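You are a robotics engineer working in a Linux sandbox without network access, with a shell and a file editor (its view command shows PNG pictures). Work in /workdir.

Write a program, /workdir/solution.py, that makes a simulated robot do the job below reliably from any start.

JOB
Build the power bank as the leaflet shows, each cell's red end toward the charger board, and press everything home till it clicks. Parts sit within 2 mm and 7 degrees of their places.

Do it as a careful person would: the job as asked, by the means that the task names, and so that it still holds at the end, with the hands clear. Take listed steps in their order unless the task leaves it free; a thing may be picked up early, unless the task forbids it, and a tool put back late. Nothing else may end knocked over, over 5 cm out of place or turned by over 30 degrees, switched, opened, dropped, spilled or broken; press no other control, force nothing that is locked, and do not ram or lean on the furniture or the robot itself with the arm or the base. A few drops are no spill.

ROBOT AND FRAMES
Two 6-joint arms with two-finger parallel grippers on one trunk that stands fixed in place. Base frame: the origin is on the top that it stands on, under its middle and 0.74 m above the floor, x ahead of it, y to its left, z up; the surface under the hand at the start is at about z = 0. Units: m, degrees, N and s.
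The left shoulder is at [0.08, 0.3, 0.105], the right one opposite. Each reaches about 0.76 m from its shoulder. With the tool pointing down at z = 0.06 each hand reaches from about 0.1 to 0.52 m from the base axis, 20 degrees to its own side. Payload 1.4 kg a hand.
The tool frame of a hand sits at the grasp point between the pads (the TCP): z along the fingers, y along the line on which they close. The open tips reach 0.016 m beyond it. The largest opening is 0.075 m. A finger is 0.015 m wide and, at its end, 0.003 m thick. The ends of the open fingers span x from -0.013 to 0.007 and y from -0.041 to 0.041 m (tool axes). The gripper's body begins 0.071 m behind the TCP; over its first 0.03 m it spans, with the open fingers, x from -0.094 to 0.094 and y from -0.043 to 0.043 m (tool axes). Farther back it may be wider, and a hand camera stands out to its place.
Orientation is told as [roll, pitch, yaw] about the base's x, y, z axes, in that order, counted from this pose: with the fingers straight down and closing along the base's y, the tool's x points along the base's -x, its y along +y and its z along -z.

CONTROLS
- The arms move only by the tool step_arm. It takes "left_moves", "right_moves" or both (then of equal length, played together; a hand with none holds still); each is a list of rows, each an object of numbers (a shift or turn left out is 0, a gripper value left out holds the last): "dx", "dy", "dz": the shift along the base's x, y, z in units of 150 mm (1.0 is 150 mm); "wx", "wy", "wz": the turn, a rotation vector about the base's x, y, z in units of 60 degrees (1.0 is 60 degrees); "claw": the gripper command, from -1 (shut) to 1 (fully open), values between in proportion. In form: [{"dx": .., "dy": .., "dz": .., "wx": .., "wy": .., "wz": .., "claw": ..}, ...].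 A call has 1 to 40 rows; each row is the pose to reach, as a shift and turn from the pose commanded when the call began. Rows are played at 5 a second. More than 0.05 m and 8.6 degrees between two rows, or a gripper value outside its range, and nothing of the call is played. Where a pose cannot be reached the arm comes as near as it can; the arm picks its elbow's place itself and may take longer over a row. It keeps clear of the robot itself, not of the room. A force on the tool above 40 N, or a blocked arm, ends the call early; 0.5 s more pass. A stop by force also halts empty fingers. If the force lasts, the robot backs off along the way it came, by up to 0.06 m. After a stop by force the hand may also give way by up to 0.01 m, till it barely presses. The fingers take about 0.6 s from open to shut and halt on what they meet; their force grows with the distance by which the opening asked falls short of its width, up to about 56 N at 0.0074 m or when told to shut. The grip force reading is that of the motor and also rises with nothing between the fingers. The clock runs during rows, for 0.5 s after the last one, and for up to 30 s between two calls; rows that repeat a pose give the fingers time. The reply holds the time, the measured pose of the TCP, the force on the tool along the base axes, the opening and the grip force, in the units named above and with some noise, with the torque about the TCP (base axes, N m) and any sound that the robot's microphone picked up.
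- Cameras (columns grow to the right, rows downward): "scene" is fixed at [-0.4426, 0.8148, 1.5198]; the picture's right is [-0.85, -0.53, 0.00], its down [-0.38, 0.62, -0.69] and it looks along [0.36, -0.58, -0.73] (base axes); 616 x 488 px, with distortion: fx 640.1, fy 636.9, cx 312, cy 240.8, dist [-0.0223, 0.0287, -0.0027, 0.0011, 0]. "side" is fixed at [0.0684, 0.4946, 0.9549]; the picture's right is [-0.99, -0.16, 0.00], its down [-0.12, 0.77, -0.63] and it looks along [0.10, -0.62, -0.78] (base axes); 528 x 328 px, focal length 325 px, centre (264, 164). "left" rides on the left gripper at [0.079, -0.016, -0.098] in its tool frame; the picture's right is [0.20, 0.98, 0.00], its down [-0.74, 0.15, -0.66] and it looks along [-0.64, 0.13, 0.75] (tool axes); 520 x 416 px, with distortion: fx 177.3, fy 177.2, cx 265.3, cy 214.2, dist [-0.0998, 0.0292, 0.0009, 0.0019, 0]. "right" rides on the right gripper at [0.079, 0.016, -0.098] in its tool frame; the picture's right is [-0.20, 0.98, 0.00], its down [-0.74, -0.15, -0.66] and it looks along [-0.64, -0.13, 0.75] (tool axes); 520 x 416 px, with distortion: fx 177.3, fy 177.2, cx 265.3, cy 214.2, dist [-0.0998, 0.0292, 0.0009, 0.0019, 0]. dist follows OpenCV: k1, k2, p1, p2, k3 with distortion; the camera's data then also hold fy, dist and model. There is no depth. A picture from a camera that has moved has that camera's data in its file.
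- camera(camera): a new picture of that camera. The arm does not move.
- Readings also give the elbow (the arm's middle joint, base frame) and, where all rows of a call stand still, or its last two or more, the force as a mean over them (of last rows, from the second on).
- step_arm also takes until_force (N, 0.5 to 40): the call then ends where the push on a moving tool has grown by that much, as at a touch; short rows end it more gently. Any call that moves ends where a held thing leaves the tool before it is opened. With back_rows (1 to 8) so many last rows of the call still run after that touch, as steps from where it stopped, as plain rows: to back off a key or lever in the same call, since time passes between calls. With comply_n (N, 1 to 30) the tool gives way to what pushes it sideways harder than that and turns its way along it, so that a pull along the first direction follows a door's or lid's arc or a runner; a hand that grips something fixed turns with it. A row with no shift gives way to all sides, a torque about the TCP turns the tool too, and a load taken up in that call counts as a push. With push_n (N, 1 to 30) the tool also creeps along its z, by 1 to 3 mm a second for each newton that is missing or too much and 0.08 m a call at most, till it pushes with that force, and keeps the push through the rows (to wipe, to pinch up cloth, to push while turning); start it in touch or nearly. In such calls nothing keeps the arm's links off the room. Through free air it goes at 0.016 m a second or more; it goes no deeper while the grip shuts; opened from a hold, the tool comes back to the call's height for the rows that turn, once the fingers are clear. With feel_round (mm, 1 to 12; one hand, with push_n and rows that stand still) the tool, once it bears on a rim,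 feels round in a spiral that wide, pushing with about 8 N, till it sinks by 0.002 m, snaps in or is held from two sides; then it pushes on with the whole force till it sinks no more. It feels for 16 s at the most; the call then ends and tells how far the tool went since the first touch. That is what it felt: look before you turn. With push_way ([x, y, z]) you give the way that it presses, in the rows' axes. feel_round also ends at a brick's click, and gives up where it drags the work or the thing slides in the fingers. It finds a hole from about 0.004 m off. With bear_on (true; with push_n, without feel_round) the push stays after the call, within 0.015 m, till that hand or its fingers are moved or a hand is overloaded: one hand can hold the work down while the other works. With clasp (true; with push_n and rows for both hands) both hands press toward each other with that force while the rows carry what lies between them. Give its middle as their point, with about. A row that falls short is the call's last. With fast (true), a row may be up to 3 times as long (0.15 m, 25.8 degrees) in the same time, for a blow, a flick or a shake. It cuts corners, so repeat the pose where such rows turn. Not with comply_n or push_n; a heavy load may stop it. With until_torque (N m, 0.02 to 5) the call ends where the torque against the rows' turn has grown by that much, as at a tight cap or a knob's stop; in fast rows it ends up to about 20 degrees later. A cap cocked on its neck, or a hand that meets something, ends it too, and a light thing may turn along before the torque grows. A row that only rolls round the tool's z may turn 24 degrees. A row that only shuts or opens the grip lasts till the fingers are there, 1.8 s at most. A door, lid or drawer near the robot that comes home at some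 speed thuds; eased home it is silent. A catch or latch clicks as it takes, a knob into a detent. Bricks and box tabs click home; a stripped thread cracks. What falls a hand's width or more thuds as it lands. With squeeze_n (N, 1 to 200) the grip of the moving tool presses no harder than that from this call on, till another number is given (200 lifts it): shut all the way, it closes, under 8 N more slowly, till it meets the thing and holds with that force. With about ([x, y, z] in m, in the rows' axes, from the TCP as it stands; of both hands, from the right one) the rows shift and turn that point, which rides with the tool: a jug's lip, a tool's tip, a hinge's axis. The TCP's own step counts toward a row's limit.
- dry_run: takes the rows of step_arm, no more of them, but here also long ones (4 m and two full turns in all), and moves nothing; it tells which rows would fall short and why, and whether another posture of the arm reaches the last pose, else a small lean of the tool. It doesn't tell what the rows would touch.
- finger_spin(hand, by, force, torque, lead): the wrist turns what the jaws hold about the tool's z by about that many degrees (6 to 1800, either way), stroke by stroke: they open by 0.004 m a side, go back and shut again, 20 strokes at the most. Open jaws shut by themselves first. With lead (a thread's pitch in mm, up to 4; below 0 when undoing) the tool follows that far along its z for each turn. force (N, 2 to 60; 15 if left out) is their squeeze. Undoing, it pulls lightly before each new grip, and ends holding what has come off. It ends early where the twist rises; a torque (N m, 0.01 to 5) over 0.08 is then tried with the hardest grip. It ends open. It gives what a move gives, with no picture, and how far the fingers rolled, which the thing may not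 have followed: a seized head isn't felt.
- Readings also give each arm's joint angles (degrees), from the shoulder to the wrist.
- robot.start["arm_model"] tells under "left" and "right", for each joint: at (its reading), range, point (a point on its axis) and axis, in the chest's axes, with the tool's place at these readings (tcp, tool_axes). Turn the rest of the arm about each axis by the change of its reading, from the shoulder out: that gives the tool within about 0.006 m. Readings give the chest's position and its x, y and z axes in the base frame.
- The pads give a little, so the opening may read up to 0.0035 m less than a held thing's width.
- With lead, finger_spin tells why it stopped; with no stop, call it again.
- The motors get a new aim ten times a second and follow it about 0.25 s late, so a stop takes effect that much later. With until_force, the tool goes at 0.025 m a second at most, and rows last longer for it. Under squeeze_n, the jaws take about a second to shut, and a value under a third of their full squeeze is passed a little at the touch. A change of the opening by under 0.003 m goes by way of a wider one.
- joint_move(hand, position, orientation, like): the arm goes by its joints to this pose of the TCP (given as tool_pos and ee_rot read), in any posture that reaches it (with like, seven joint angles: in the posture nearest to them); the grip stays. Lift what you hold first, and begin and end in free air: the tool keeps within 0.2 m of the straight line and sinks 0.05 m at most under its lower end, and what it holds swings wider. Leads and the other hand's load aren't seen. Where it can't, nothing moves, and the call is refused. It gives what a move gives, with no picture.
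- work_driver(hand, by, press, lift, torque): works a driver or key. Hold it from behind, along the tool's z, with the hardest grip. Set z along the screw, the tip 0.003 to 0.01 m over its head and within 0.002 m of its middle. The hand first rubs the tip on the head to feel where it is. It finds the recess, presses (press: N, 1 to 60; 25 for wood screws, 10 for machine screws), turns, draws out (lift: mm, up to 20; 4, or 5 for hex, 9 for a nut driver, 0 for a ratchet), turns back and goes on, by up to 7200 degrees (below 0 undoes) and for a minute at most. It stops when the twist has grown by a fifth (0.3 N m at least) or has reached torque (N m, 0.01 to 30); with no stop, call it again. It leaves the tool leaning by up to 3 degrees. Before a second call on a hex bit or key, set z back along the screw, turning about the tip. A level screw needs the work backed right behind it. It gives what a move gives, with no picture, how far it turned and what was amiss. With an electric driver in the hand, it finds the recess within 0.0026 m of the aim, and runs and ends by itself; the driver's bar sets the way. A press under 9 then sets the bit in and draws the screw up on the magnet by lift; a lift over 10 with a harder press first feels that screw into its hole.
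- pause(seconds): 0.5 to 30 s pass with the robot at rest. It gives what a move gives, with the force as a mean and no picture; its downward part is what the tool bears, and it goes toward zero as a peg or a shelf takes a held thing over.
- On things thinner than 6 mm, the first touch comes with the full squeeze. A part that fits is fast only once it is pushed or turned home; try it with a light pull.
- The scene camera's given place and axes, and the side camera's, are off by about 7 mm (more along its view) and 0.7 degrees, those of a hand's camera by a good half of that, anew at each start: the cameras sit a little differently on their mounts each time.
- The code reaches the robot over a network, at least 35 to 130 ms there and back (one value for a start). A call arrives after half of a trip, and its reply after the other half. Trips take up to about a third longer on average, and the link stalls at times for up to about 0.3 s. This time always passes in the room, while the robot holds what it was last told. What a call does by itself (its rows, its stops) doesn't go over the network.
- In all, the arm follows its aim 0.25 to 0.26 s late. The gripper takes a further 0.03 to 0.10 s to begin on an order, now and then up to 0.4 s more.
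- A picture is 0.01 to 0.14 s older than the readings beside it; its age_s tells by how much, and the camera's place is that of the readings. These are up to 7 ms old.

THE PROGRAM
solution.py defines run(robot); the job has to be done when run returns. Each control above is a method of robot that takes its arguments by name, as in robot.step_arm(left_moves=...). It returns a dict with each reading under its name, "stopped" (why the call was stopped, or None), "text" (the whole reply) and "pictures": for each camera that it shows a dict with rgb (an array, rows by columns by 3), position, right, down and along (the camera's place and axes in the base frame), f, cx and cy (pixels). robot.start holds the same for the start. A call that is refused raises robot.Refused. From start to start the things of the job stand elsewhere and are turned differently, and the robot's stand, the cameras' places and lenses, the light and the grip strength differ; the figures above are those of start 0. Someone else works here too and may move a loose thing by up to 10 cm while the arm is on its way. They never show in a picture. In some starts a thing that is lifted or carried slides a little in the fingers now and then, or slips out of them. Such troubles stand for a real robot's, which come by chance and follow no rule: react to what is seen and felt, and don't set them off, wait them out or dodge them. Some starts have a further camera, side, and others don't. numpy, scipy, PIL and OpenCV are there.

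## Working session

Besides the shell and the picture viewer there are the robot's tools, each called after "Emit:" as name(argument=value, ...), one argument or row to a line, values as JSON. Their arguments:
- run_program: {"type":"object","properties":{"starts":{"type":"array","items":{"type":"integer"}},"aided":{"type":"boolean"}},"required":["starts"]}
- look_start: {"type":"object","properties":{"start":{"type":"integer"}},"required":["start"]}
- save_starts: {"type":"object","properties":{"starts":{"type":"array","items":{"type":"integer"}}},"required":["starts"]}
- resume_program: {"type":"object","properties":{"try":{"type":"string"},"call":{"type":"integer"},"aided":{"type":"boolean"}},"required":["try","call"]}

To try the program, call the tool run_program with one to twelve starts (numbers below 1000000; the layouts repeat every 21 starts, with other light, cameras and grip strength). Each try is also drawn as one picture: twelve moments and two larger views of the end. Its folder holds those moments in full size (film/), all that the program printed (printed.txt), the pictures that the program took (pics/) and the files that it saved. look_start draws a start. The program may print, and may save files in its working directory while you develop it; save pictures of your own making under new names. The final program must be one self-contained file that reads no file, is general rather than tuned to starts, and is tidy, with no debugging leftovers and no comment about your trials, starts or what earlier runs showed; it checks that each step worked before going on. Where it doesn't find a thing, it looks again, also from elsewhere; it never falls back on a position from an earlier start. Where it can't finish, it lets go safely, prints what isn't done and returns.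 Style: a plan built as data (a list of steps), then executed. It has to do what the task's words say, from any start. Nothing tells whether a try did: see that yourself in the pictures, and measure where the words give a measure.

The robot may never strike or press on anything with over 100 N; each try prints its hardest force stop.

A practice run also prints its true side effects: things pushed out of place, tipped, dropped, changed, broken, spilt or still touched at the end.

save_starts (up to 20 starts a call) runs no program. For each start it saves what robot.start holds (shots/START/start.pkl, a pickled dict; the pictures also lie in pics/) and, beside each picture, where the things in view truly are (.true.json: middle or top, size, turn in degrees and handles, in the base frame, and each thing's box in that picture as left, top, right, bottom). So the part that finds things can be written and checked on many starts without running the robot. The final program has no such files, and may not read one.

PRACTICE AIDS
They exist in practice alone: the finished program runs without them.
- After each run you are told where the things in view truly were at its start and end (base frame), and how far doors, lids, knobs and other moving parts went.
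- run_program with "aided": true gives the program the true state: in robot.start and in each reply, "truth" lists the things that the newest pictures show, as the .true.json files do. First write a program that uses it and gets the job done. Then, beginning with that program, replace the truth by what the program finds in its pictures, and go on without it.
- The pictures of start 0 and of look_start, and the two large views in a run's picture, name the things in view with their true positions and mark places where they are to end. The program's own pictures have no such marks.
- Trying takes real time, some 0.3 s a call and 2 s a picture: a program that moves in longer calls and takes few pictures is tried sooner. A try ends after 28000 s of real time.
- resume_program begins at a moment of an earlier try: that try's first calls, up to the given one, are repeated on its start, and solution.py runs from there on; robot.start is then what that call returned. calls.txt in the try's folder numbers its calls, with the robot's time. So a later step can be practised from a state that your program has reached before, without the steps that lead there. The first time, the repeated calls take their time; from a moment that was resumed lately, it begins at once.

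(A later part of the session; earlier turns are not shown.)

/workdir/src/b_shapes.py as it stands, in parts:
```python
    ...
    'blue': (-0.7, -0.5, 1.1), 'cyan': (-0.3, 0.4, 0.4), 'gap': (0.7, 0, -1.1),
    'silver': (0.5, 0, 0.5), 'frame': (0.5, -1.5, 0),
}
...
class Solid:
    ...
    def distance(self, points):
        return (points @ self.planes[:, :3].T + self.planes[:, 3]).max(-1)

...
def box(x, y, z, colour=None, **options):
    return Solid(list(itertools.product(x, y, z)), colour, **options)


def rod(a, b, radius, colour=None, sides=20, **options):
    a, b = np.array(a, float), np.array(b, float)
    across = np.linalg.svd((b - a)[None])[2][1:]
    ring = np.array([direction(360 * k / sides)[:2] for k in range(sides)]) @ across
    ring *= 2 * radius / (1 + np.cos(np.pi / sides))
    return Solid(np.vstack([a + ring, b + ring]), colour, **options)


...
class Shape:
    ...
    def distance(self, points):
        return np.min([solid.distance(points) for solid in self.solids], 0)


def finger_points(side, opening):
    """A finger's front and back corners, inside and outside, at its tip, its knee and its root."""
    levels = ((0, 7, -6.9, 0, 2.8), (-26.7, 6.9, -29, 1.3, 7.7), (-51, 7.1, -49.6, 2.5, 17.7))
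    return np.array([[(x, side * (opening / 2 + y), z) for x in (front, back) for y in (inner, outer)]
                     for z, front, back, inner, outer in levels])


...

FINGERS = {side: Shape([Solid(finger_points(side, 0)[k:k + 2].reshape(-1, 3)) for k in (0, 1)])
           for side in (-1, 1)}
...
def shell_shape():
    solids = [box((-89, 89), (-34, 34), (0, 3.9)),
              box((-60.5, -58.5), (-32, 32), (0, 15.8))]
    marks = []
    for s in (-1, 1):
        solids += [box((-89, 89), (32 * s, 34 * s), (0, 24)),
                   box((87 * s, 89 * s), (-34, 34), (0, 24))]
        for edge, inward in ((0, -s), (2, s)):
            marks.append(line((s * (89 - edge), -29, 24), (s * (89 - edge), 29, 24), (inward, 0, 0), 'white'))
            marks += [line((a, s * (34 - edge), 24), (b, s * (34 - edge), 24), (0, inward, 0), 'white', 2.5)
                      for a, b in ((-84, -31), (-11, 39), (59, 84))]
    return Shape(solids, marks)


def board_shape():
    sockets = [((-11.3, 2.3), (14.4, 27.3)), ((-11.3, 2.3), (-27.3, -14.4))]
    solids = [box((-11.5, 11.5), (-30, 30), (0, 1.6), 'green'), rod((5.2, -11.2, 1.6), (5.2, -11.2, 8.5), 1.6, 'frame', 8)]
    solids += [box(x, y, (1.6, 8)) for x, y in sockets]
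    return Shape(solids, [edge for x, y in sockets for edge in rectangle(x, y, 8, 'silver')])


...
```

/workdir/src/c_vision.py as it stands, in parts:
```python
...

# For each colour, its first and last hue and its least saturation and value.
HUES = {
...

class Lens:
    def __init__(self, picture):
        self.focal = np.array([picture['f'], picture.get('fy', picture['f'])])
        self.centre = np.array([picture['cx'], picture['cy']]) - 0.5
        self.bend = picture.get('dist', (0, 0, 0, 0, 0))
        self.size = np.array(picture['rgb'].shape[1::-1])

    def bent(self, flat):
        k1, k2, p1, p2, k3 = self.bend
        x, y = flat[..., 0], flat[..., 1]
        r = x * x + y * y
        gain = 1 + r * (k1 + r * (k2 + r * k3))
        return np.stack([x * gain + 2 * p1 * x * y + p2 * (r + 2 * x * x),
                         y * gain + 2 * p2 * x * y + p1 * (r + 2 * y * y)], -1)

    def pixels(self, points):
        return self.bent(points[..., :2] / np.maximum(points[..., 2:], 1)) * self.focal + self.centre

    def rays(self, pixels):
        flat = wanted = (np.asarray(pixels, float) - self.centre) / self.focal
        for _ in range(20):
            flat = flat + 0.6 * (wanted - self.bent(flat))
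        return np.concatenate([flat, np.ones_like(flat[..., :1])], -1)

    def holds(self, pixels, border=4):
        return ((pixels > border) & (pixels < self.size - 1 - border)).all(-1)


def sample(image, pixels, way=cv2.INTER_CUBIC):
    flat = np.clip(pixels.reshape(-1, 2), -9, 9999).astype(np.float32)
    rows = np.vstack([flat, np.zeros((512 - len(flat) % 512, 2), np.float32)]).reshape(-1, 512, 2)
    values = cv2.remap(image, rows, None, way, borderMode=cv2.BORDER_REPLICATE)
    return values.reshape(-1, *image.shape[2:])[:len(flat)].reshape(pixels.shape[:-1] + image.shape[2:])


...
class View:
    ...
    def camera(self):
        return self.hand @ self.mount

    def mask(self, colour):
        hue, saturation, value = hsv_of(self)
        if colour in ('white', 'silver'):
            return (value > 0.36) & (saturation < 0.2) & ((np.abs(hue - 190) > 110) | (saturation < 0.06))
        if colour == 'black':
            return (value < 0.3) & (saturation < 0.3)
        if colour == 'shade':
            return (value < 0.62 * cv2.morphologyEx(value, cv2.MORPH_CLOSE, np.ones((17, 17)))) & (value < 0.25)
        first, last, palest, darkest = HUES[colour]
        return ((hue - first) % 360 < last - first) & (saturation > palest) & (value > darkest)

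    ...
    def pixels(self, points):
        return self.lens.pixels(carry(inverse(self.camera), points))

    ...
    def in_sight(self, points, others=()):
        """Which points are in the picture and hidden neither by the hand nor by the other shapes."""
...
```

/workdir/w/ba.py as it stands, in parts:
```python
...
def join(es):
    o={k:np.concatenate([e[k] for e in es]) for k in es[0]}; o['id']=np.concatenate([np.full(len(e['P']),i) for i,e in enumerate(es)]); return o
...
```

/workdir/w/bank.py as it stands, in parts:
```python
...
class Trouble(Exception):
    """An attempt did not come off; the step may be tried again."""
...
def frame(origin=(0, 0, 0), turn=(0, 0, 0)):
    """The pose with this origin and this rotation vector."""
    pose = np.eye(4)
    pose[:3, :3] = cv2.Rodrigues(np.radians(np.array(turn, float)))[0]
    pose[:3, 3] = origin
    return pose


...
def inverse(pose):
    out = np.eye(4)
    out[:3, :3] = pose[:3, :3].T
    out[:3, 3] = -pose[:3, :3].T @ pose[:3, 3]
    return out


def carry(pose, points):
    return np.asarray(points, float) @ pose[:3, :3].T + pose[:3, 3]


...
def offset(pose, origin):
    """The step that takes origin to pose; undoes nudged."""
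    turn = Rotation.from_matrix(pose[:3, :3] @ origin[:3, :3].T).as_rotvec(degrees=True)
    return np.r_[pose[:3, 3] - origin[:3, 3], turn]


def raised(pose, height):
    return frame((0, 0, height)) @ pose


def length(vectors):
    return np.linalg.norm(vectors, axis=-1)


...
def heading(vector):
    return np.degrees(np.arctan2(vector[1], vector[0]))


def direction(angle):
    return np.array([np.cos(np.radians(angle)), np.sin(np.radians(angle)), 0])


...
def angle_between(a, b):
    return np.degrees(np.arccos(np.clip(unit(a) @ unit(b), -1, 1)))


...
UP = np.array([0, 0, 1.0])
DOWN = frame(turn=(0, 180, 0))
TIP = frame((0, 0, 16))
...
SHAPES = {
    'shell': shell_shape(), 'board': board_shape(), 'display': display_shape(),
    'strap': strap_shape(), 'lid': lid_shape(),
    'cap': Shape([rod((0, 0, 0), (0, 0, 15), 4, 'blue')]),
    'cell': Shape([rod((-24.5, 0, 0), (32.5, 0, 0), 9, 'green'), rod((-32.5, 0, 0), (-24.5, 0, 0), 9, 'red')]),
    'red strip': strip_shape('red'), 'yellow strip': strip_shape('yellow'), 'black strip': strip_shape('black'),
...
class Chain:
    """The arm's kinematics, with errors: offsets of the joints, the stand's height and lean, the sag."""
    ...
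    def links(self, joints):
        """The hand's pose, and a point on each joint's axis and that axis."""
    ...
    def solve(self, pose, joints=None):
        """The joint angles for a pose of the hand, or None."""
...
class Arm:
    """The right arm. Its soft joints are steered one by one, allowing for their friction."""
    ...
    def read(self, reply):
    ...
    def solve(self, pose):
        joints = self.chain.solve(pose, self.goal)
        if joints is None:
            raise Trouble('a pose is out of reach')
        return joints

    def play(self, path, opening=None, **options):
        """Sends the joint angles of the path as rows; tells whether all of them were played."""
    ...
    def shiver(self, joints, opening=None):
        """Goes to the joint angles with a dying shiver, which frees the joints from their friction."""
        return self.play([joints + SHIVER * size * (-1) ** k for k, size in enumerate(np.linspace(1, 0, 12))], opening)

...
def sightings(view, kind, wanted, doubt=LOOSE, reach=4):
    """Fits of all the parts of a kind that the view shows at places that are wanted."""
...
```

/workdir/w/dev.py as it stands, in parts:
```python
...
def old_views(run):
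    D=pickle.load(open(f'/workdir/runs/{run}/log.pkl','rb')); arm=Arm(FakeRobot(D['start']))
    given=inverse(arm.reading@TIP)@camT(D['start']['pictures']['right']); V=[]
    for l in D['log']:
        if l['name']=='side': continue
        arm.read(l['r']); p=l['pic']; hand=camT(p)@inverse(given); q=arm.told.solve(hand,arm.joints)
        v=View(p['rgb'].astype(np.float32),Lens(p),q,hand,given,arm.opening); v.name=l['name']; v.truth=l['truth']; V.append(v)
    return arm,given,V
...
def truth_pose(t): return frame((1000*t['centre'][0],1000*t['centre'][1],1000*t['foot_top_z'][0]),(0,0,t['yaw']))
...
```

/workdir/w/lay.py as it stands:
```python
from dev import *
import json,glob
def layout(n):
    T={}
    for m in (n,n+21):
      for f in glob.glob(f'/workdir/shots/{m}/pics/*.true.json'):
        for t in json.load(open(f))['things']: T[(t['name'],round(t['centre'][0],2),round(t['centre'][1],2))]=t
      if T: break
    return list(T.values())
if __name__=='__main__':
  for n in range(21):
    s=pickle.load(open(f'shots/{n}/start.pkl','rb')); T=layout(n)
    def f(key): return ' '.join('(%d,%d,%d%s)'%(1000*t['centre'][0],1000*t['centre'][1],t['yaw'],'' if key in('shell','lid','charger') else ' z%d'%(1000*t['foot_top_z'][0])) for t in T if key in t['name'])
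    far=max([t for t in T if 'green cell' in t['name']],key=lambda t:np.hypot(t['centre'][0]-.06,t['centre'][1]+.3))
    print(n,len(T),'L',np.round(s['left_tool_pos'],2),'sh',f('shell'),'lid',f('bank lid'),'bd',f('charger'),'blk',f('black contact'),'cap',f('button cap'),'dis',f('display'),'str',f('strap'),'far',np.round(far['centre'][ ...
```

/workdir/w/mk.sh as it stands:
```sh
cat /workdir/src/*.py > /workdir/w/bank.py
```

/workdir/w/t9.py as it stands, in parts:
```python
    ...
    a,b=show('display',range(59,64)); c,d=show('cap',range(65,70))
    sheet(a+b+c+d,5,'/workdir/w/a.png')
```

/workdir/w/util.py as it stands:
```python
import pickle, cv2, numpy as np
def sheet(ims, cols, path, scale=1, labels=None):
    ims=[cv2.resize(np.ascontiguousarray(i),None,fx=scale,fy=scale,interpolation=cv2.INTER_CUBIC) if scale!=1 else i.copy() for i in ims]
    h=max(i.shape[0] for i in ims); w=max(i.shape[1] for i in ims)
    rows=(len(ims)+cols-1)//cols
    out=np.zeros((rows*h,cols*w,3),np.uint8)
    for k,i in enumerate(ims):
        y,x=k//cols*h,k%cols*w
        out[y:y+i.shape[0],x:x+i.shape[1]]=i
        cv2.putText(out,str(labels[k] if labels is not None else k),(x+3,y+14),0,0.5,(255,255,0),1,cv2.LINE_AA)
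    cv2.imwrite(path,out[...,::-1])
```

```bash
cd /workdir && cat > w/t10.py <<'EOF'
from lay import *
import collections
for n in (2,3,5,11,19):
    T=layout(n); print(n,dict(collections.Counter(t['name'] for t in T)))
print([ (t['name'],t['centre'],t['size'],t['tilt']) for t in layout(3)+layout(2) if 'cap' in t['name'] or 'orange' in t['name']])
EOF
python w/t10.py
```

```text
2 {'white bank shell': 1, 'red contact strip': 1, 'yellow contact strip': 1, 'black contact strip': 1, 'charger board': 1, 'level display': 1, 'blue button cap': 1, 'round green cell': 6, 'orange cell strap': 1, 'blue bank lid': 1, 'teal back cover': 1}
3 {'white bank shell': 1, 'red contact strip': 1, 'yellow contact strip': 1, 'black contact strip': 1, 'charger board': 1, 'level display': 1, 'round green cell': 6, 'orange cell strap': 2, 'blue bank lid': 1, 'teal back cover': 1}
5 {'white bank shell': 1, 'red contact strip': 1, 'yellow contact strip': 1, 'black contact strip': 1, 'charger board': 1, 'level display': 1, 'round green cell': 6, 'orange cell strap': 2, 'blue bank lid': 1, 'teal back cover': 1}
11 {'white bank shell': 1, 'red contact strip': 1, 'yellow contact strip': 1, 'black contact strip': 1, 'charger board': 1, 'level display': 1, 'round green cell': 6, 'orange cell strap': 2, 'blue bank lid': 1, 'teal back cover': 1}
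19 {'white bank shell': 1, 'red contact strip': 1, 'yellow contact strip': 1, 'black contact strip': 1, 'charger board': 1, 'level display': 1, 'blue button cap': 1, 'round green cell': 6, 'orange cell strap': 1, 'blue bank lid': 1, 'teal back cover': 1}
[('orange cell strap', [0.257, -0.611, 0.013], [0.014, 0.068, 0.006], 0), ('orange cell strap', [0.357, -0.616, 0.013], [0.014, 0.068, 0.006], 0), ('blue button cap', [0.082, -0.074, 0.008], [0.008, 0.008, 0.015], 0), ('orange cell strap', [0.286, -0.564, 0.013], [0.014, 0.068, 0.006], 0)]
```

```bash
cd /workdir && python - <<'EOF'
p='src/b_shapes.py'; s=open(p).read()
s=s.replace("'silver': (0.5, 0, 0.5), 'frame': (0.5, -1.5, 0),","'silver': (0.5, 0, 0.5), 'circuit': (-1, 1.2, -0.5), 'peg': (0.5, -1.5, 0),")
s=s.replace("(0, 1.6), 'green'), rod((5.2, -11.2, 1.6), (5.2, -11.2, 8.5), 1.6, 'frame', 8)]","(0, 1.6), 'circuit'),\n              rod((5.2, -11.2, 1.6), (5.2, -11.2, 8.5), 1.6, 'peg', 8)]")
s=s.replace('''FINGERS = {''','''def finger_skin(side):
    """Points all over a finger of the shut hand."""
    corners = finger_points(side, 0)
    rings = [np.array([np.interp(depth, -corners[:, 0, 2], column) for column in corners.reshape(3, 12).T]).reshape(4, 3)
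             for depth in np.r_[0:12:1.5, 12:52:3]]
    return np.vstack([np.linspace(ring[k], ring[k + 2], int(length(ring[k + 2] - ring[k]) / 2.5) + 2)
                      for ring in rings for k in (0, 1)])


SKIN = {side: finger_skin(side) for side in (-1, 1)}
FINGERS = {''')
s=s.replace('''    marks = []
    for s in (-1, 1):
        solids += [box((-89, 89), (32 * s, 34 * s), (0, 24)),''','''    marks = []
    for s in (-1, 1):
        solids += [box((-53, 81), (9.9 * s, 12.1 * s), (0, 10.7)), box((-89, 89), (32 * s, 34 * s), (0, 24)),''')
open(p,'w').write(s)
p='src/c_vision.py'; s=open(p).read()
a=s.index("# For each colour, its first"); b=s.index("class Lens")
s=s[:a]+'''# For each colour, its first and last hue, its least and most saturation, and its least value.
HUES = {
    'red': (-15, 16, 0.42, 1, 0.15), 'orange': (16, 36, 0.45, 1, 0.2), 'yellow': (36, 62, 0.45, 1, 0.2),
    'green': (105, 170, 0.38, 1, 0.1), 'circuit': (95, 175, 0.13, 1, 0.1), 'cyan': (172, 210, 0.22, 1, 0.33),
    'blue': (206, 240, 0.28, 1, 0.15), 'table': (90, 168, 0.09, 0.33, 0.25),
}


'''+s[b:]
s=s.replace('''        first, last, palest, darkest = HUES[colour]
        return ((hue - first) % 360 < last - first) & (saturation > palest) & (value > darkest)''','''        first, last, palest, fullest, darkest = HUES[colour]
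        return ((hue - first) % 360 < last - first) & (saturation > palest) & (saturation <= fullest) & (value > darkest)

    def shows(self, colour, points):
        """1 for the points that show the colour, 0 for those that do not, nan for those out of sight."""
        shown = sample(self.mask(colour).astype(np.uint8), self.pixels(points), cv2.INTER_NEAREST)
        return np.where(self.in_sight(points), shown, np.nan)''')
open(p,'w').write(s)
EOF
cat > src/f_room.py <<'EOF'
# ---------------------------------------------------------------- the room

# Balls that cover the hand, the last two its fingertips: middle and radius.
HAND_BALLS = np.array([(x, y, -102, 16) for x in (-79, 0, 79) for y in (-28, 28)] +
                      [(-15, y, -65, 22) for y in (-42, 42)] + [(0, y, -5, 9) for y in (-32, 32)], float)
LEAFLET_LEAN = np.radians(20)


def distance_to_segment(points, a, b):
    share = np.clip((points - a) @ (b - a) / ((b - a) @ (b - a)), 0, 1)
    return length(points - a - share[:, None] * (b - a))


class Room:
    """What the arm keeps clear of. Until the wall and the leaflets are seen, it assumes them close by."""

    def __init__(self, chain):
        self.chain = chain
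        self.wall = frame((300, -630, 0), (0, 0, -90))
        self.stand = frame((470, -300, 0))
        self.leaflets = np.arange(-500, 700, 10.0)

    def measure(self, views):
        """Finds the lines where the table meets the wall and the leaflets; their x points off the table."""
        self.wall = self.border(views, -90, range(270, 520, 4), np.arange(20, 420, 8.0)) @ frame((10, 0, 0))
        self.stand = self.border(views, 0, range(380, 560, 4), np.arange(-280, 100, 8.0))
        along = np.arange(-500, 700, 10.0)
        behind = carry(self.stand, [(x, y, 0) for y in along for x in (12, 20, 28)])
        self.leaflets = along[~(share_shown(views, 'table', behind).reshape(-1, 3).mean(1) > 0.6)]

    def border(self, views, way, distances, along):
        best, distances = [], np.array(distances)
        for turn in np.arange(-8, 8.1, 1):
            line_frame = frame(self.chain.foot, (0, 0, way + turn))
            points = carry(line_frame, [(x, y, 0) for x in distances for y in along])
            table = share_shown(views, 'table', points).reshape(len(distances), -1)
            steps = np.nan_to_num(table[:-4] + table[1:-3] - table[3:-1] - table[4:]).mean(1) / 2
            best.append((steps.max(), line_frame @ frame((distances[steps.argmax() + 2], 0, 0))))
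        contrast, pose = max(best, key=lambda b: b[0])
        if contrast < 0.15:
            raise Trouble("the table's border was not seen")
        return pose

    def gaps(self, points):
        """How far each point is from the wall, the leaflets and the mast."""
        x, y, z = carry(inverse(self.stand), points).T
        before = z * np.sin(LEAFLET_LEAN) - x * np.cos(LEAFLET_LEAN)
        beside = np.abs(y[:, None] - np.r_[self.leaflets, 1e4]).min(1) - 10
        return np.min([-carry(inverse(self.wall), points)[:, 0], np.maximum(before, beside), length(points[:, :2]) - 62], 0)

    def gap(self, joints, load=None):
        """The least room that the arm has, and its load: points in the hand's frame."""
        hand, points, _ = self.chain.links(joints)
        balls, sizes = carry(hand, HAND_BALLS[:, :3]), HAND_BALLS[:, 3]
        body = [distance_to_segment(balls, self.chain.foot, self.chain.foot + (0, 0, 90)) - 38,
                distance_to_segment(balls, points[1], points[2]) - 35]
        gaps = [self.gaps(points[2:]) - (45, 48, 55, 45), self.gaps(balls) - sizes, (balls[:, 2] - sizes)[:-2] + 5]
        gaps += [gap - sizes for gap in body] + ([] if load is None else [self.gaps(carry(hand, load)) + 5])
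        return np.concatenate(gaps).min()

    def strain(self, pose, load=None):
        """How awkward a pose of the hand is; inf if the arm cannot take it."""
        joints = self.chain.solve(pose)
        if joints is None:
            return np.inf
        slack, gap = self.chain.slack(joints), self.gap(joints, load)
        if slack < 2.5 or gap < 8:
            return np.inf
        return abs(joints[5]) / 60 + np.exp((10 - slack) / 5) + np.exp((25 - gap) / 10)

    def leg(self, a, b):
        """Joint angles from a to b, along which the fingertips' height changes evenly."""
        ends = self.chain.pose(a), self.chain.pose(b)
        count = int(max(np.abs(b - a).max() / 7, length(ends[1][:3, 3] - ends[0][:3, 3]) / 35)) + 2
        path = []
        for share in np.sin(np.linspace(0, np.pi / 2, count + 1)[1:]) * 0.4 + np.linspace(0, 0.6, count + 1)[1:]:
            joints = a + share * (b - a)
            pose = self.chain.pose(joints)
            lack = ends[0][2, 3] + share * (ends[1][2, 3] - ends[0][2, 3]) - pose[2, 3]
            level = self.chain.solve(raised(pose, lack), joints)
            path.append(level if level is not None and (lack > 0 or self.chain.slack(level) > 2) else joints)
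        return path

    def route(self, start, goal, load=None):
        """A clear way between two sets of joint angles: direct, or by poses nearer to the middle."""
        def hub(joints):
            swing = np.clip(joints[0], -30, 30)
            pose = frame(self.chain.foot + 240 * direction(swing) + (0, 0, 70), (0, 0, swing - joints[5])) @ DOWN
            return self.chain.solve(pose, np.r_[swing, 10, 100, 60, 90, joints[5]])

        least = min(self.gap(start, load) - 3, self.gap(goal, load) - 3, 15)
        for stops in ([], [hub(start)], [hub(goal)], [hub(start), hub(goal)]):
            stops = [start, *stops, goal]
            path = [joints for a, b in zip(stops, stops[1:]) for joints in self.leg(a, b)]
            if all(self.gap(joints, load) > least for joints in path):
                return path
        raise Trouble('there is no clear way')


def share_shown(views, colour, points):
    """For each point, the share of the views that show the colour there, the nearer ones counting more."""
    shown = np.array([view.shows(colour, points) for view in views])
    weights = np.array([length(points - view.camera[:3, 3]) ** -4 for view in views]) * np.isfinite(shown)
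    return np.nansum(shown * weights, 0) / np.where(weights.any(0), weights.sum(0), np.nan)


EOF
cat > w/t10.py <<'EOF'
from dev import *
R=pickle.load(open('/tmp/vall.pkl','rb'))
for run,V in R.items():
    ch=old_views(run)[0].chain; room=Room(ch); t=time.time()
    vs=[v for v in V[6:18] if v.name!='finger' and v.hand[2,3]>80]
    try: room.measure(vs)
    except Trouble as e: print(e)
    L=room.leaflets; br=np.flatnonzero(np.diff(L)>11)
    print(run,len(vs),round(time.time()-t,1),room.wall[:2,3],round(heading(room.wall[:3,0])),room.stand[:2,3],round(heading(room.stand[:3,0])),[(L[k],L[k+1]) for k in br])
    n=0
    for v in V[8:18]:
        n+=len(sightings(v,'board',lambda p:p[0]<535 and -750<p[1]<60))
    print('  board',n,'black',[(f.pose[:3,3].round(),round(float(f.support),2)) for v in V[8:18] for f in sightings(v,'black strip',lambda p:p[0]<535 and -750<p[1]<60)])
EOF
sh w/mk.sh; python w/t10.py
```

```text
the table's border was not seen
006_start12 1 0.1 [ 300. -630.] -90 [ 470. -300.] 0 []
  board 7 black [(array([ 309., -530.,   11.]), 0.63), (array([456., -66.,   4.]), 0.82), (array([ 308., -337.,    3.]), 0.61), (array([ 358., -212.,    6.]), 0.64), (array([ 278., -161.,    4.]), 0.62), (array([ 272., -313.,    5.]), 0.63), (array([ 211., -538.,    8.]), 0.63)]
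006_start13 2 0.3 [  60. -756.] -90 [ 527.93 -291.83] 1 [(np.float64(-460.0), np.float64(-260.0)), (np.float64(190.0), np.float64(330.0))]
  board 2 black [(array([  41., -253.,    6.]), 0.62), (array([ 255., -401.,    4.]), 0.66), (array([ 363., -369.,    9.]), 0.62), (array([ 256., -384.,    2.]), 0.62), (array([ 393., -112.,    7.]), 0.77), (array([ 258., -574.,   10.]), 0.68), (array([ 193., -326.,    1.]), 0.7), (array([ 248., -574.,   10.]), 0.61), (array([ 288., -245.,    8.]), 0.62)]
the table's border was not seen
006_start5 1 0.1 [ 300. -630.] -90 [ 470. -300.] 0 []
  board 3 black [(array([ 171., -590.,    8.]), 0.62), (array([ 248., -344.,    8.]), 0.63), (array([462., -76.,   4.]), 0.79), (array([ 278., -207.,    7.]), 0.62), (array([ 249., -343.,    9.]), 0.65), (array([462., -80.,   4.]), 0.84), (array([ 277., -235.,    8.]), 0.61), (array([ 293., -354.,    5.]), 0.67), (array([ 249., -353.,    5.]), 0.67), (array([463., -75.,   3.]), 0.82)]
007_start1 10 1.9 [  59.9 -747.9] -90 [ 527.83 -291.73] 1 [(np.float64(-450.0), np.float64(-240.0)), (np.float64(180.0), np.float64(330.0))]
  board 4 black [(array([ 101., -453.,    3.]), 0.77), (array([ 108., -447.,    5.]), 0.68), (array([ 268., -115.,    4.]), 0.65), (array([ 419., -113.,    5.]), 0.8), (array([ 392., -109.,    6.]), 0.63), (array([ 272., -114.,    4.]), 0.65), (array([ 445., -126.,    4.]), 0.86), (array([ 379., -129.,    2.]), 0.61), (array([-32.,  51.,  11.]), 0.68), (array([ 445., -127.,    3.]), 0.91), (array([ 443., -126.,    6.]), 0.73), (array([ 356., -126.,    6.]), 0.69), (array([ 443., -356.,    6.]), 0.66), (array([ 416., -611.,    6.]), 0.75)]
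007_start7 10 1.8 [  54.   -644.05] -91 [ 532.  -300.1] 0 [(np.float64(-350.0), np.float64(-140.0)), (np.float64(310.0), np.float64(450.0))]
  board 5 black [(array([ 135., -489.,    4.]), 0.63), (array([ 160., -397.,    5.]), 0.67), (array([ 270., -335.,    7.]), 0.67), (array([483.,  -1.,   3.]), 0.84), (array([ 254., -125.,    1.]), 0.63), (array([ 148., -230.,    9.]), 0.64), (array([-34.,  54.,  14.]), 0.65), (array([ 356., -167.,   10.]), 0.62), (array([482.,  -2.,   4.]), 0.8), (array([ 414., -555.,    8.]), 0.66), (array([ 326., -531.,   10.]), 0.73), (array([ 409., -545.,    7.]), 0.75)]
007_start9 10 1.9 [  60.1 -747.9] -90 [ 499.5  -322.93] -3 [(np.float64(-420.0), np.float64(-160.0)), (np.float64(270.0), np.float64(370.0))]
  board 4 black [(array([ 435., -123.,    2.]), 0.87), (array([ 430., -126.,    4.]), 0.81), (array([-64.,  61.,   3.]), 0.68), (array([ 434., -126.,    3.]), 0.91), (array([ 432., -125.,    4.]), 0.72), (array([ 447., -388.,    4.]), 0.7), (array([ 414., -185.,    2.]), 0.65), (array([ 412., -438.,    5.]), 0.66), (array([ 390., -586.,    5.]), 0.75)]
007_start11 10 2.0 [  53.76 -651.85] -91 [ 499.83 -292.22] 1 [(np.float64(-380.0), np.float64(-150.0)), (np.float64(290.0), np.float64(430.0))]
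  board 3 black [(array([ 251., -305.,    4.]), 0.66), (array([386., -25.,   5.]), 0.88), (array([ 174., -147.,    3.]), 0.7), (array([389., -24.,   4.]), 0.9), (array([-79.,  64.,   4.]), 0.72), (array([347., -23.,   5.]), 0.65), (array([298., -21.,   6.]), 0.62), (array([ 400., -369.,    4.]), 0.72), (array([ 532., -449.,    5.]), 0.62), (array([ 331., -536.,    6.]), 0.66)]
```

```bash
cd /workdir && cat > src/g_grips.py <<'EOF'
# ---------------------------------------------------------------- grips

@dataclass
class Grip:
    """A way to hold a part: between which point's sides, turned how, how wide, and how far the tips
    reach beyond that point. One that does not fit serves only to move the part."""
    point: tuple
    yaw: float
    width: float
    depth: float
    fits: bool = True
    cost: float = 0.0

    def hold(self, pitch=0, roll=0):
        """The hand's pose in the part's frame."""
        return (frame(self.point, (0, 0, self.yaw)) @ DOWN @ frame(turn=(0, pitch, 0)) @ frame(turn=(roll, 0, 0)) @
                frame((0, 0, self.depth)))


def both_ways(point, yaw, *rest, **options):
    return [Grip(point, yaw + turn, *rest, **options) for turn in (0, 180)]


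STRIP_GRIPS = both_ways((0, 0, 14.5), 90, 3, 2)
GRIPS = {
    'board': both_ways((-3, 0, 6.5), 0, 54.6, 2),
    'cap': [Grip((0, 0, 11), 0, 8, 3)],
    'display': [Grip((0, y, 12), 90, 14, 3, cost=abs(y) / 4) for y in (-3, 0, 3)] + [Grip((0, 0, 11), 0, 18, 3, False)],
    'red strip': STRIP_GRIPS, 'yellow strip': STRIP_GRIPS, 'black strip': STRIP_GRIPS,
    'cell': both_ways((0, 0, 0), 0, 18, 3) + both_ways((0, 0, 0), 90, 65, 3, False) +
            [grip for x in (-16, 16) for grip in both_ways((x, 0, 0), 0, 18, 3, cost=2)],
    'strap': [Grip((0, 0, 5), 90, 14, 2), Grip((0, 0, 5), 0, 68, 2, cost=1)],
    'lid': both_ways((0, 0, 4), 0, 68, 2),
}

# The turns about its upright axis that leave a part as it is.
TWINS = {'cap': range(0, 360, 15), 'display': (0, 180), 'strap': (0, 180),
         'red strip': (0, 180), 'yellow strip': (0, 180), 'black strip': (0, 180)}

# How far the hand may lean about the line of its pads, and across it.
PITCHES = {'lid': (0,), 'board': (0, 12), 'strap': (0, 12, 24)}
ROLLS = {'cell': (0, 12, 24), 'cap': (0, 10, 20), 'display': (0, 10, 20), 'strap': (0, 10)}


def either_way(angles):
    return sorted({side * angle for angle in angles for side in (-1, 1)})


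def twins(kind, pose):
    return [pose @ frame(turn=(0, 0, turn)) for turn in TWINS.get(kind, (0,))]


def finger_room(hand, openings, others, floor=-100):
    """The least distance of the fingers from the other shapes and from the floor."""
    points = carry(hand, np.vstack([SKIN[s] + (0, s * opening / 2, 0) for s in (-1, 1) for opening in openings]))
    near = [(shape, pose) for shape, pose in others if length(carry(pose, shape.middle) - hand[:3, 3]) < shape.radius + 75]
    return min([points[:, 2].min() - floor] + [shape.distance(carry(inverse(pose), points)).min() for shape, pose in near])


def underside(kind, pose):
    return carry(pose, SHAPES[kind].corners)[:, 2].min()


def drawn_back(hand, distance):
    return hand @ frame((0, 0, -distance))


@dataclass
class Pick:
    """A grip on a part as it lies: the hand's pose and opening, and its hold once the part is lifted."""
    grip: Grip
    hand: np.ndarray
    opening: float
    hold: np.ndarray
    cost: float


def picks(room, kind, pose, others):
    """The picks that the arm can make, roughly the easiest first."""
    ways = [(grip.cost + (abs(pitch) / 12) ** 1.5 + (abs(roll) / 8) ** 1.5, grip, pitch, roll)
            for grip in GRIPS[kind] for pitch in either_way(PITCHES.get(kind, (0, 12, 24, 35)))
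            for roll in either_way(ROLLS.get(kind, (0,)))]
    floor = underside(kind, pose) + 0.5
    for cost, grip, pitch, roll in sorted(ways, key=lambda way: way[0]):
        for twin in twins(kind, pose):
            hand = twin @ grip.hold(pitch, roll)
            strain = room.strain(hand)
            if strain < np.inf and room.strain(drawn_back(hand, 35)) < np.inf:
                for spare in (6, 4, 2.2):
                    opening = min(grip.width + 2 * spare, 75)
                    if finger_room(hand, (opening, grip.width), others, floor) > 0.6:
                        yield Pick(grip, hand, opening, grip.hold(pitch), cost + strain + (6 - spare) / 2)
                        break


def drop_height(hand, width, others):
    """How far above this pose the fingers must stay so that they have room to let go."""
    for height in np.arange(0, 22, 0.5):
        if finger_room(raised(hand, height), (width + 2,), others) > 0.4:
            return height
    return np.inf


def landing(room, kind, hold, width, seat, others):
    """The best of the poses in which the part, held so, can be seated: its cost, and that pose."""
    load = carry(inverse(hold), SHAPES[kind].corners)
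    options = [(room.strain(twin @ hold, load), twin) for twin in twins(kind, seat)]
    options = [(strain + drop_height(twin @ hold, width, others) / 2, twin) for strain, twin in
               sorted(options, key=lambda option: option[0])[:6]
               if strain < np.inf and room.strain(raised(twin @ hold, 50), load) < np.inf]
    return min(options, key=lambda option: option[0], default=(np.inf, seat))


EOF
cat > w/plantest.py <<'EOF'
from lay import *
NAME={'shell':'shell','lid':'bank lid','cell':'green cell','strap':'strap','board':'charger','display':'display','cap':'button cap','red strip':'red contact','yellow strip':'yellow contact','black strip':'black contact'}
SEATS=[('board',(-73.6,0,8.4)),('cap',(-68.4,-11.2,10)),('display',(-73.6,3,10)),('red strip',(-56,0,3.9)),('yellow strip',(14,0,3.9)),('black strip',(84,0,3.9))]+[('cell',(x,y,12.9)) for x in (-21,49) for y in (0,-22.05,22.05)]+[('strap',(x,0,17.7)) for x in (-21,49)]+[('lid',(0,0,21))]
def tp(kind,t):
    P=truth_pose(t)
    if kind=='cell': P[2,3]=1000*t['centre'][2]
    return P
for n in map(int,sys.argv[1:] or range(21)):
    s=pickle.load(open(f'shots/{n}/start.pkl','rb')); T=layout(n); ch=Chain(s); room=Room(ch); t0=time.time()
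    dy={2:50,6:100,7:100,11:100,12:50,15:100,19:50,20:100}.get(n,0); dx=-50 if n in (2,19) else 0
    room.wall=frame((300,-748+dy,0),(0,0,-90)); room.stand=frame((530+dx,-300+dy,0)); room.leaflets=np.r_[-250:190:10,330:700:10].astype(float)
    parts=[(k,tp(k,t)) for k in NAME for t in T if NAME[k] in t['name']]; shell=parts[0][1]; done=[(SHAPES['shell'],shell)]; parts=parts[1:]; out=[]
    for kind,xyz in SEATS:
        seat=shell@frame(xyz); mine=sorted([p for p in parts if p[0]==kind],key=lambda p:length(p[1][:2,3]-shell[:2,3]))
        if not mine: out.append(kind+':-'); continue
        p=mine[0]; parts=[x for x in parts if x is not p]; others=done+[(SHAPES[k],P) for k,P in parts]
        best=None; anyp=None
        for k,pk in enumerate(picks(room,kind,p[1],others)):
            if anyp is None or pk.cost<anyp.cost: anyp=pk
            if pk.grip.fits and (best is None or pk.cost<best[0]):
                c,tw=landing(room,kind,pk.hold,pk.grip.width,seat,done)
                if c<np.inf and (best is None or c+pk.cost<best[0]): best=(c+pk.cost,pk,tw)
            if k>40: break
        tl=lambda pk:round(angle_between(pk.hand[:3,2],-UP))
        if best: out.append('%s:%.0f/d%.0f%s'%(kind[:3],best[0],drop_height(best[2]@best[1].hold,best[1].grip.width,done),'/t%d'%tl(best[1]) if tl(best[1]) else ''))
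        else: out.append('%s:%s'%(kind[:3].upper(),'STAGE/t%d'%tl(anyp) if anyp else 'NONE%s'%p[1][:2,3].round()))
        done.append((SHAPES[kind],seat))
    print(n,'%.0fs'%(time.time()-t0),' '.join(out),flush=True)
EOF
sh w/mk.sh; (python w/plantest.py 0 1 2 3 4 5 6 7 8 9 10 > /tmp/p1 2>&1 & python w/plantest.py 11 12 13 14 15 16 17 18 19 20 > /tmp/p2 2>&1; wait); cat /tmp/p1 /tmp/p2
```

```text
0 12s BOA:STAGE/t0 CAP:NONE[ 545. -113.] dis:3/d0 red:2/d0 yel:2/d0 bla:7/d8 CEL:STAGE/t0 CEL:STAGE/t0 cel:23/d16/t17 CEL:STAGE/t0 cel:9/d15 cel:14/d18/t24 str:3/d2 str:3/d0/t12 LID:NONE[ 394. -313.]
1 11s BOA:STAGE/t0 CAP:STAGE/t0 DIS:STAGE/t0 red:9/d2/t24 yel:2/d0 bla:7/d8 cel:6/d3/t12 cel:14/d16/t12 cel:14/d16/t12 CEL:STAGE/t12 CEL:STAGE/t24 CEL:STAGE/t12 str:4/d2 str:3/d0/t12 LID:NONE[ 405. -315.]
2 15s boa:6/d9 cap:7/d0/t16 dis:2/d0 red:1/d0 yel:1/d0 bla:6/d8 cel:5/d2/t12 cel:10/d15 cel:10/d15 cel:5/d2/t12 cel:15/d16/t17 CEL:NONE[ 496. -564.] str:2/d2 strap:- LID:NONE[ 361. -284.]
3 15s boa:6/d9 cap:- dis:4/d0/t12 red:1/d0 yel:1/d0 bla:8/d10/t12 cel:17/d12/t35 cel:10/d15 cel:10/d15 cel:3/d2 cel:11/d16/t12 cel:13/d15/t12 str:2/d2 str:2/d2 LID:NONE[ 413. -320.]
4 18s boa:6/d9 cap:0/d0 dis:6/d0/t16 red:1/d0 yel:1/d0 bla:6/d8 cel:3/d2 cel:9/d15 cel:9/d15 cel:3/d2 cel:10/d15 cel:14/d16/t17 str:2/d2 str:3/d2/t12 LID:NONE[ 373. -343.]
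5 16s boa:6/d9 cap:- DIS:STAGE/t23 red:1/d0 yel:1/d0 bla:9/d8 cel:9/d3/t17 cel:11/d15 cel:10/d15 cel:5/d3/t12 cel:14/d16/t17 cel:20/d16/t17 str:4/d2 str:3/d2 LID:NONE[ 407. -325.]
6 8s boa:5/d9 cap:0/d0 dis:9/d2/t26 red:2/d0 yel:2/d0 bla:9/d10/t12 cel:1/d2 CEL:STAGE/t0 cel:15/d16/t17 cel:4/d3/t12 cel:15/d16/t17 CEL:STAGE/t35 str:4/d0/t12 str:4/d2 LID:NONE[ 405. -207.]
7 18s boa:7/d9 cap:1/d0 dis:8/d1/t16 red:2/d0 yel:3/d0/t12 bla:13/d11/t24 cel:8/d2/t12 cel:9/d15 cel:11/d15 CEL:STAGE/t24 cel:9/d15 CEL:NONE[ 505. -422.] str:5/d2/t12 str:3/d2 LID:NONE[ 397. -222.]
8 9s BOA:STAGE/t0 cap:7/d0/t12 DIS:STAGE/t0 red:6/d2/t12 yel:2/d0 bla:6/d8 cel:6/d3/t12 cel:14/d16/t12 cel:12/d16/t12 cel:2/d2 CEL:STAGE/t24 CEL:STAGE/t35 str:4/d2 str:7/d2/t12 LID:NONE[ 430. -316.]
9 15s BOA:STAGE/t0 cap:3/d0 DIS:NONE[ 125. -333.] red:5/d0 yel:2/d0 bla:7/d8 cel:3/d3/t12 cel:10/d16/t12 cel:12/d16/t12 cel:2/d2 CEL:STAGE/t35 cel:16/d18/t35 str:3/d2 str:3/d0/t12 LID:NONE[ 413. -348.]
10 19s boa:6/d9 cap:1/d0 DIS:NONE[ 133. -277.] red:1/d0 yel:1/d0 bla:6/d8 cel:3/d2 cel:10/d15 cel:10/d15 cel:9/d2 cel:10/d15 cel:15/d16/t17 str:3/d2 str:9/d2/t12 LID:NONE[ 402. -313.]
11 13s boa:6/d9 cap:- dis:8/d0/t16 red:1/d0 yel:1/d0 bla:6/d8 cel:3/d2 cel:10/d15 cel:9/d15 cel:8/d3/t17 cel:12/d16/t12 cel:20/d18/t35 str:2/d2 str:2/d2 LID:NONE[ 405. -230.]
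12 18s boa:6/d9 cap:0/d0 dis:2/d0 red:1/d0 yel:1/d0 bla:6/d8 cel:6/d2/t12 cel:13/d15 cel:10/d15 cel:3/d2 cel:10/d15 cel:16/d15/t12 str:2/d2 str:2/d2 LID:NONE[ 401. -282.]
13 13s boa:6/d9 cap:0/d0 dis:3/d0 red:1/d0 yel:1/d0 bla:6/d8 cel:9/d4/t24 cel:10/d15 cel:12/d15/t12 cel:14/d3/t17 CEL:STAGE/t35 cel:17/d16/t17 str:2/d2 str:2/d2 LID:NONE[ 393. -314.]
14 19s boa:6/d9 cap:0/d0 dis:6/d0/t16 red:1/d0 yel:1/d0 bla:6/d8 cel:3/d2 cel:10/d15 cel:11/d15 cel:3/d2 cel:10/d15 cel:15/d16/t17 str:3/d2 str:7/d2/t12 LID:NONE[ 388. -321.]
15 15s boa:6/d9 cap:3/d0/t12 dis:1/d0 red:1/d0 yel:1/d0 bla:7/d10/t12 cel:4/d2 cel:15/d16/t17 cel:10/d15 cel:11/d2/t12 cel:13/d15/t12 cel:16/d16/t17 str:5/d2/t12 STR:NONE[ 366. -579.] LID:NONE[ 415. -217.]
16 11s BOA:STAGE/t0 cap:4/d0/t12 dis:7/d2/t24 red:4/d0 yel:2/d0 bla:6/d8 cel:4/d3/t12 cel:16/d16/t17 cel:15/d16/t17 cel:4/d2 cel:16/d16/t17 cel:16/d15/t12 str:5/d2 STR:NONE[ 246. -679.] LID:NONE[ 404. -316.]
17 17s boa:6/d9 cap:2/d0 dis:1/d0 red:1/d0 yel:1/d0 bla:6/d8 cel:6/d2/t12 cel:12/d16/t12 cel:9/d15 cel:2/d2 cel:13/d16/t12 cel:19/d16/t17 str:4/d2 str:5/d2/t12 LID:NONE[ 392. -332.]
18 20s boa:6/d9 cap:5/d2/t24 dis:2/d0 red:1/d0 yel:1/d0 bla:6/d8 cel:13/d8/t24 cel:10/d15 cel:10/d15 cel:5/d2/t12 cel:10/d15 cel:10/d15 str:5/d2/t12 STR:NONE[ 357. -676.] LID:NONE[ 408. -311.]
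19 14s boa:6/d9 cap:3/d0 dis:7/d0/t20 red:1/d0 yel:3/d0/t12 bla:8/d8 cel:6/d2/t12 cel:11/d15 cel:10/d15 cel:10/d3/t17 cel:18/d16/t17 cel:13/d16/t17 str:3/d2 strap:- LID:NONE[ 345. -267.]
20 12s boa:6/d9 cap:1/d0 DIS:STAGE/t12 red:4/d2/t12 yel:5/d0 bla:6/d8 cel:3/d2 cel:9/d15 cel:12/d16/t12 cel:6/d2 CEL:STAGE/t35 cel:14/d15/t12 str:3/d2/t12 str:4/d2/t12 LID:NONE[ 400. -226.]
```

```bash
cd /workdir && cat > solution.py <<'EOF'
import sys; sys.path.insert(0,'/workdir/w')
from bank import *
import pickle
def run(robot):
    arm=Arm(robot); room=Room(arm.chain); rng=np.random.default_rng(0); out=[]
    q=arm.chain.solve(frame((260,-300,80))@DOWN); arm.play(room.route(arm.joints,q)); arm.shiver(q)
    while len(out)<150:
        az=rng.uniform(-40,40); r=rng.uniform(60,130); t=rng.uniform(0,32); yaw=rng.uniform(-115,115)
        P=frame(arm.chain.foot+r*direction(az)+(0,0,8),(0,0,az+rng.uniform(-30,30)))@frame(turn=(0,t,0))@frame(turn=(0,0,yaw))@DOWN
        j=arm.chain.solve(P)
        if j is None or arm.chain.slack(j)<2: continue
        g=room.gap(j)
        if not -30<g<20: continue
        path=room.leg(q,j)[1::3]+[j]
        rows=[dict(zip(('dx','dy','dz','wx','wy','wz'),(offset(arm.told.pose(k)@inverse(TIP),arm.aim)/np.repeat((150,60),3)).tolist())) for k in path]
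        txt=robot.dry_run(right_moves=rows)['text']
        out.append((j,P,g,txt,len(rows)))
    pickle.dump(out,open('dry.pkl','wb'))
    print(out[0][3][:300]); print(sum('fall short' in o[3] for o in out))
EOF
```

```text
(no output)
```

Emit:
run_program(
  starts=[10],
  aided=true,
)

```text
start 10: the program ran to its end; ended at 16 s after 152 calls; force stops 0; side effects: none; picture: runs/012_start10/film.png
truly, at the start (base frame, m): white bank shell middle [0.272, -0.325, 0.012], turned -98.0 degrees; red contact strip middle [0.348, -0.13, 0.014], turned 0.0 degrees; yellow contact strip middle [0.394, -0.13, 0.014], turned 0.0 degrees; black contact strip middle [0.44, -0.13, 0.014], turned 0.0 degrees; charger board middle [0.262, -0.105, 0.018], turned -90.0 degrees; level display middle [0.133, -0.277, 0.008], turned -156.0 degrees; blue button cap middle [0.411, -0.05, 0.008], turned -76.0 degrees; round green cell middle [0.177, -0.408, 0.009], turned 60.0 degrees; round green cell middle [0.112, -0.582, 0.009], turned -13.0 degrees; round green cell middle [0.284, -0.207, 0.009], turned 1.0 degrees; round green cell middle [0.474, -0.639, 0.009], turned 179.0 degrees; round green cell middle [0.272, -0.505, 0.015], turned -136.0 degrees; round green cell middle [0.485, -0.329, 0.009], turned -111.0 degrees; orange cell strap middle [0.269, -0.676, 0.013], turned -67.0 degrees; orange cell strap middle [0.361, -0.636, 0.013], turned -67.0 degrees; blue bank lid middle [0.402, -0.313, 0.019], turned -90.0 degrees
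truly, at the end (base frame, m): white bank shell middle [0.272, -0.325, 0.012], turned -98.0 degrees; red contact strip middle [0.348, -0.13, 0.014], turned 0.0 degrees; yellow contact strip middle [0.394, -0.13, 0.014], turned 0.0 degrees; black contact strip middle [0.44, -0.13, 0.014], turned 0.0 degrees; charger board middle [0.262, -0.105, 0.018], turned -90.0 degrees; level display middle [0.133, -0.277, 0.008], turned -156.0 degrees; blue button cap middle [0.411, -0.05, 0.008], turned -76.0 degrees; round green cell middle [0.177, -0.408, 0.009], turned 60.0 degrees; round green cell middle [0.112, -0.582, 0.009], turned -13.0 degrees; round green cell middle [0.284, -0.207, 0.009], turned 1.0 degrees; round green cell middle [0.474, -0.639, 0.009], turned 179.0 degrees; round green cell middle [0.272, -0.505, 0.015], turned -136.0 degrees; round green cell middle [0.485, -0.329, 0.009], turned -111.0 degrees; orange cell strap middle [0.269, -0.676, 0.013], turned -67.0 degrees; orange cell strap middle [0.361, -0.636, 0.013], turned -67.0 degrees; blue bank lid middle [0.402, -0.313, 0.019], turned -90.0 degrees
right hand would fall short: row 3, 4, 5 (row 3: the arm would meet the robot's body; short by 0.023 m and 15.0 degrees; no clear posture reaches the last pose from here)
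108
```

View /workdir/shots/0/pics/000_right.png

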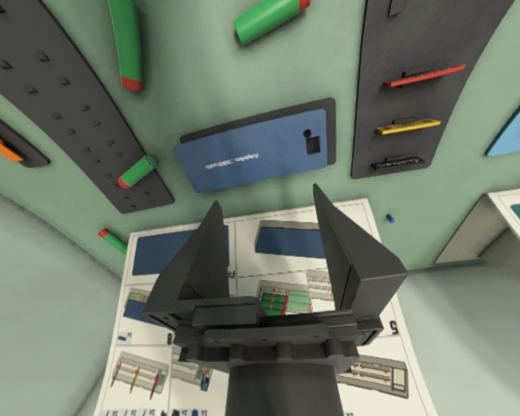

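```bash
cd /workdir && cat > w/t10.py <<'EOF'
from dev import *
D=pickle.load(open('runs/012_start10/dry.pkl','rb')); s=pickle.load(open('shots/10/start.pkl','rb')); ch=Chain(s)
rows=[]
for j,P,g,txt,n in D:
    hand,pts,_=ch.links(j); b=carry(hand,HAND_BALLS[:,:3]); sz=HAND_BALLS[:,3]
    g1=distance_to_segment(b,ch.foot,ch.foot+(0,0,90))-38-sz; g2=distance_to_segment(b,pts[1],pts[2])-35-sz
    rows.append((g,'fall short' in txt,length(P[:2,3]-ch.foot[:2]),angle_between(P[:3,2],-UP),j[5],g1.min(),g1.argmin(),g2.min(),g2.argmin()))
rows=np.array(sorted(rows)); np.set_printoptions(precision=0)
for lo in range(-30,20,5):
    m=(rows[:,0]>=lo)&(rows[:,0]<lo+5); print(lo,m.sum(),int(rows[m,1].sum()))
print(rows[(rows[:,0]>2)&(rows[:,1]>0)]); print(rows[(rows[:,1]==0)][:25])
EOF
python w/t10.py
```

```text
-30 5 5
-25 15 14
-20 12 9
-15 10 9
-10 16 13
-5 28 22
0 15 11
5 14 8
10 20 11
15 15 6
[[  2.   1.  97.  26.  -3.  30.   4.   2.   4.]
 [  2.   1.  88.   7. -47.  12.   7.   2.   7.]
 [  3.   1.  93.  29.   2.  33.   5.   3.   5.]
 [  3.   1.  92.   9.  40.  12.   4.   3.   4.]
 [  3.   1.  76.  25.  61.   4.   8.   3.   6.]
 [  4.   1.  93.  10. -53.  14.   7.   4.   7.]
 [  5.   1.  88.  10.  41.  13.   4.   5.   4.]
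 [  7.   1. 108.  11. -89.  17.   7.   7.   7.]
 [  7.   1.  66.  29. -46.   7.   9.   9.   5.]
 [  8.   1.  79.  27.  61.   8.   8.   8.   6.]
 [  8.   1. 113.   8.  83.  19.   6.   8.   6.]
 [  8.   1.  74.  30.  58.   8.   8.  12.   6.]
 [  9.   1.  94.  15.  55.  19.   8.   9.   6.]
 [  9.   1. 100.  21.  71.  21.   6.   9.   6.]
 [ 11.   1.  92.  25.  63.  17.   8.  11.   6.]
 [ 11.   1.  83.  25.  55.  11.   8.  12.   6.]
 [ 12.   1. 101.  15.  59.  23.   6.  12.   6.]
 [ 12.   1. 126.   3. 105.  27.   6.  12.   0.]
 [ 12.   1.  97.  17.  62.  24.   8.  12.   6.]
 [ 13.   1. 113.  14. -92.  25.   7.  13.   7.]
 [ 13.   1. 103.   6. -42.  22.   5.  13.   5.]
 [ 14.   1. 123.   7. 107.  29.   6.  14.   0.]
 [ 15.   1. 123.   5.  82.  25.   6.  15.   6.]
 [ 15.   1.  92.  30. 108.  27.   6.  15.   6.]
 [ 15.   1. 110.  10. -63.  27.   7.  15.   7.]
 [ 16.   1. 128.   0. -92.  24.   7.  16.   7.]
 [ 16.   1.  93.  32. 103.  26.   8.  16.   6.]
 [ 17.   1. 114.   3.  54.  27.   6.  17.   6.]
 [ 17.   1. 126.   1.  69.  27.   6.  17.   6.]
 [ 18.   1. 110.   7.  54.  30.   6.  18.   6.]
 [ 19.   1.  95.  17. -50.  24.   9.  19.   7.]]
[[-22.   0.  98.   9.  23.  -4.   4. -22.   4.]
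 [-19.   0.  99.   6.  27.  -6.   4. -19.   4.]
 [-16.   0. 100.  17.  22.  11.   4. -16.   4.]
 [-16.   0.  72.  22.  28.   8.   4. -16.   4.]
 [-15.   0.  91.  25.   7.  18.   4. -15.   4.]
 [ -8.   0.  83.  19.  32.  13.   4.  -8.   4.]
 [ -6.   0.  96.  28.  17.  29.   4.  -6.   4.]
 [ -6.   0. 103.   9.  32.   8.   4.  -6.   4.]
 [ -5.   0.  93.   7.  34.   5.   4.  -5.   4.]
 [ -4.   0. 126.  11.  20.  19.   4.  -4.   4.]
 [ -3.   0. 125.  13.  17.  22.   4.  -3.   4.]
 [ -2.   0. 118.  16.   8.  24.   4.  -2.   4.]
 [ -2.   0. 107.  25.  23.  29.   4.  -2.   4.]
 [ -1.   0.  74.  31. -33.  16.   9.  -1.   5.]
 [  1.   0.  99.  29.  25.  35.   4.   1.   4.]
 [  2.   0.  74.  30.  33.   9.   8.   2.   4.]
 [  2.   0.  92.  16. -40.  16.   5.   2.   5.]
 [  5.   0. 103.  10. -38.  18.   5.   5.   5.]
 [  6.   0. 120.   9. -34.  21.   5.   6.   5.]
 [  7.   0. 115.   6.  37.  19.   4.   7.   4.]
 [  8.   0. 100.  32.   6.  44.   4.   8.   4.]
 [  8.   0. 119.  22.  23.  37.   4.   8.   4.]
 [  9.   0.  97.  15.  42.  23.   4.   9.   4.]
 [ 10.   0. 116.  27.  13.  44.   4.  10.   4.]
 [ 11.   0. 113.  29.  -4.  45.   5.  11.   5.]]
```

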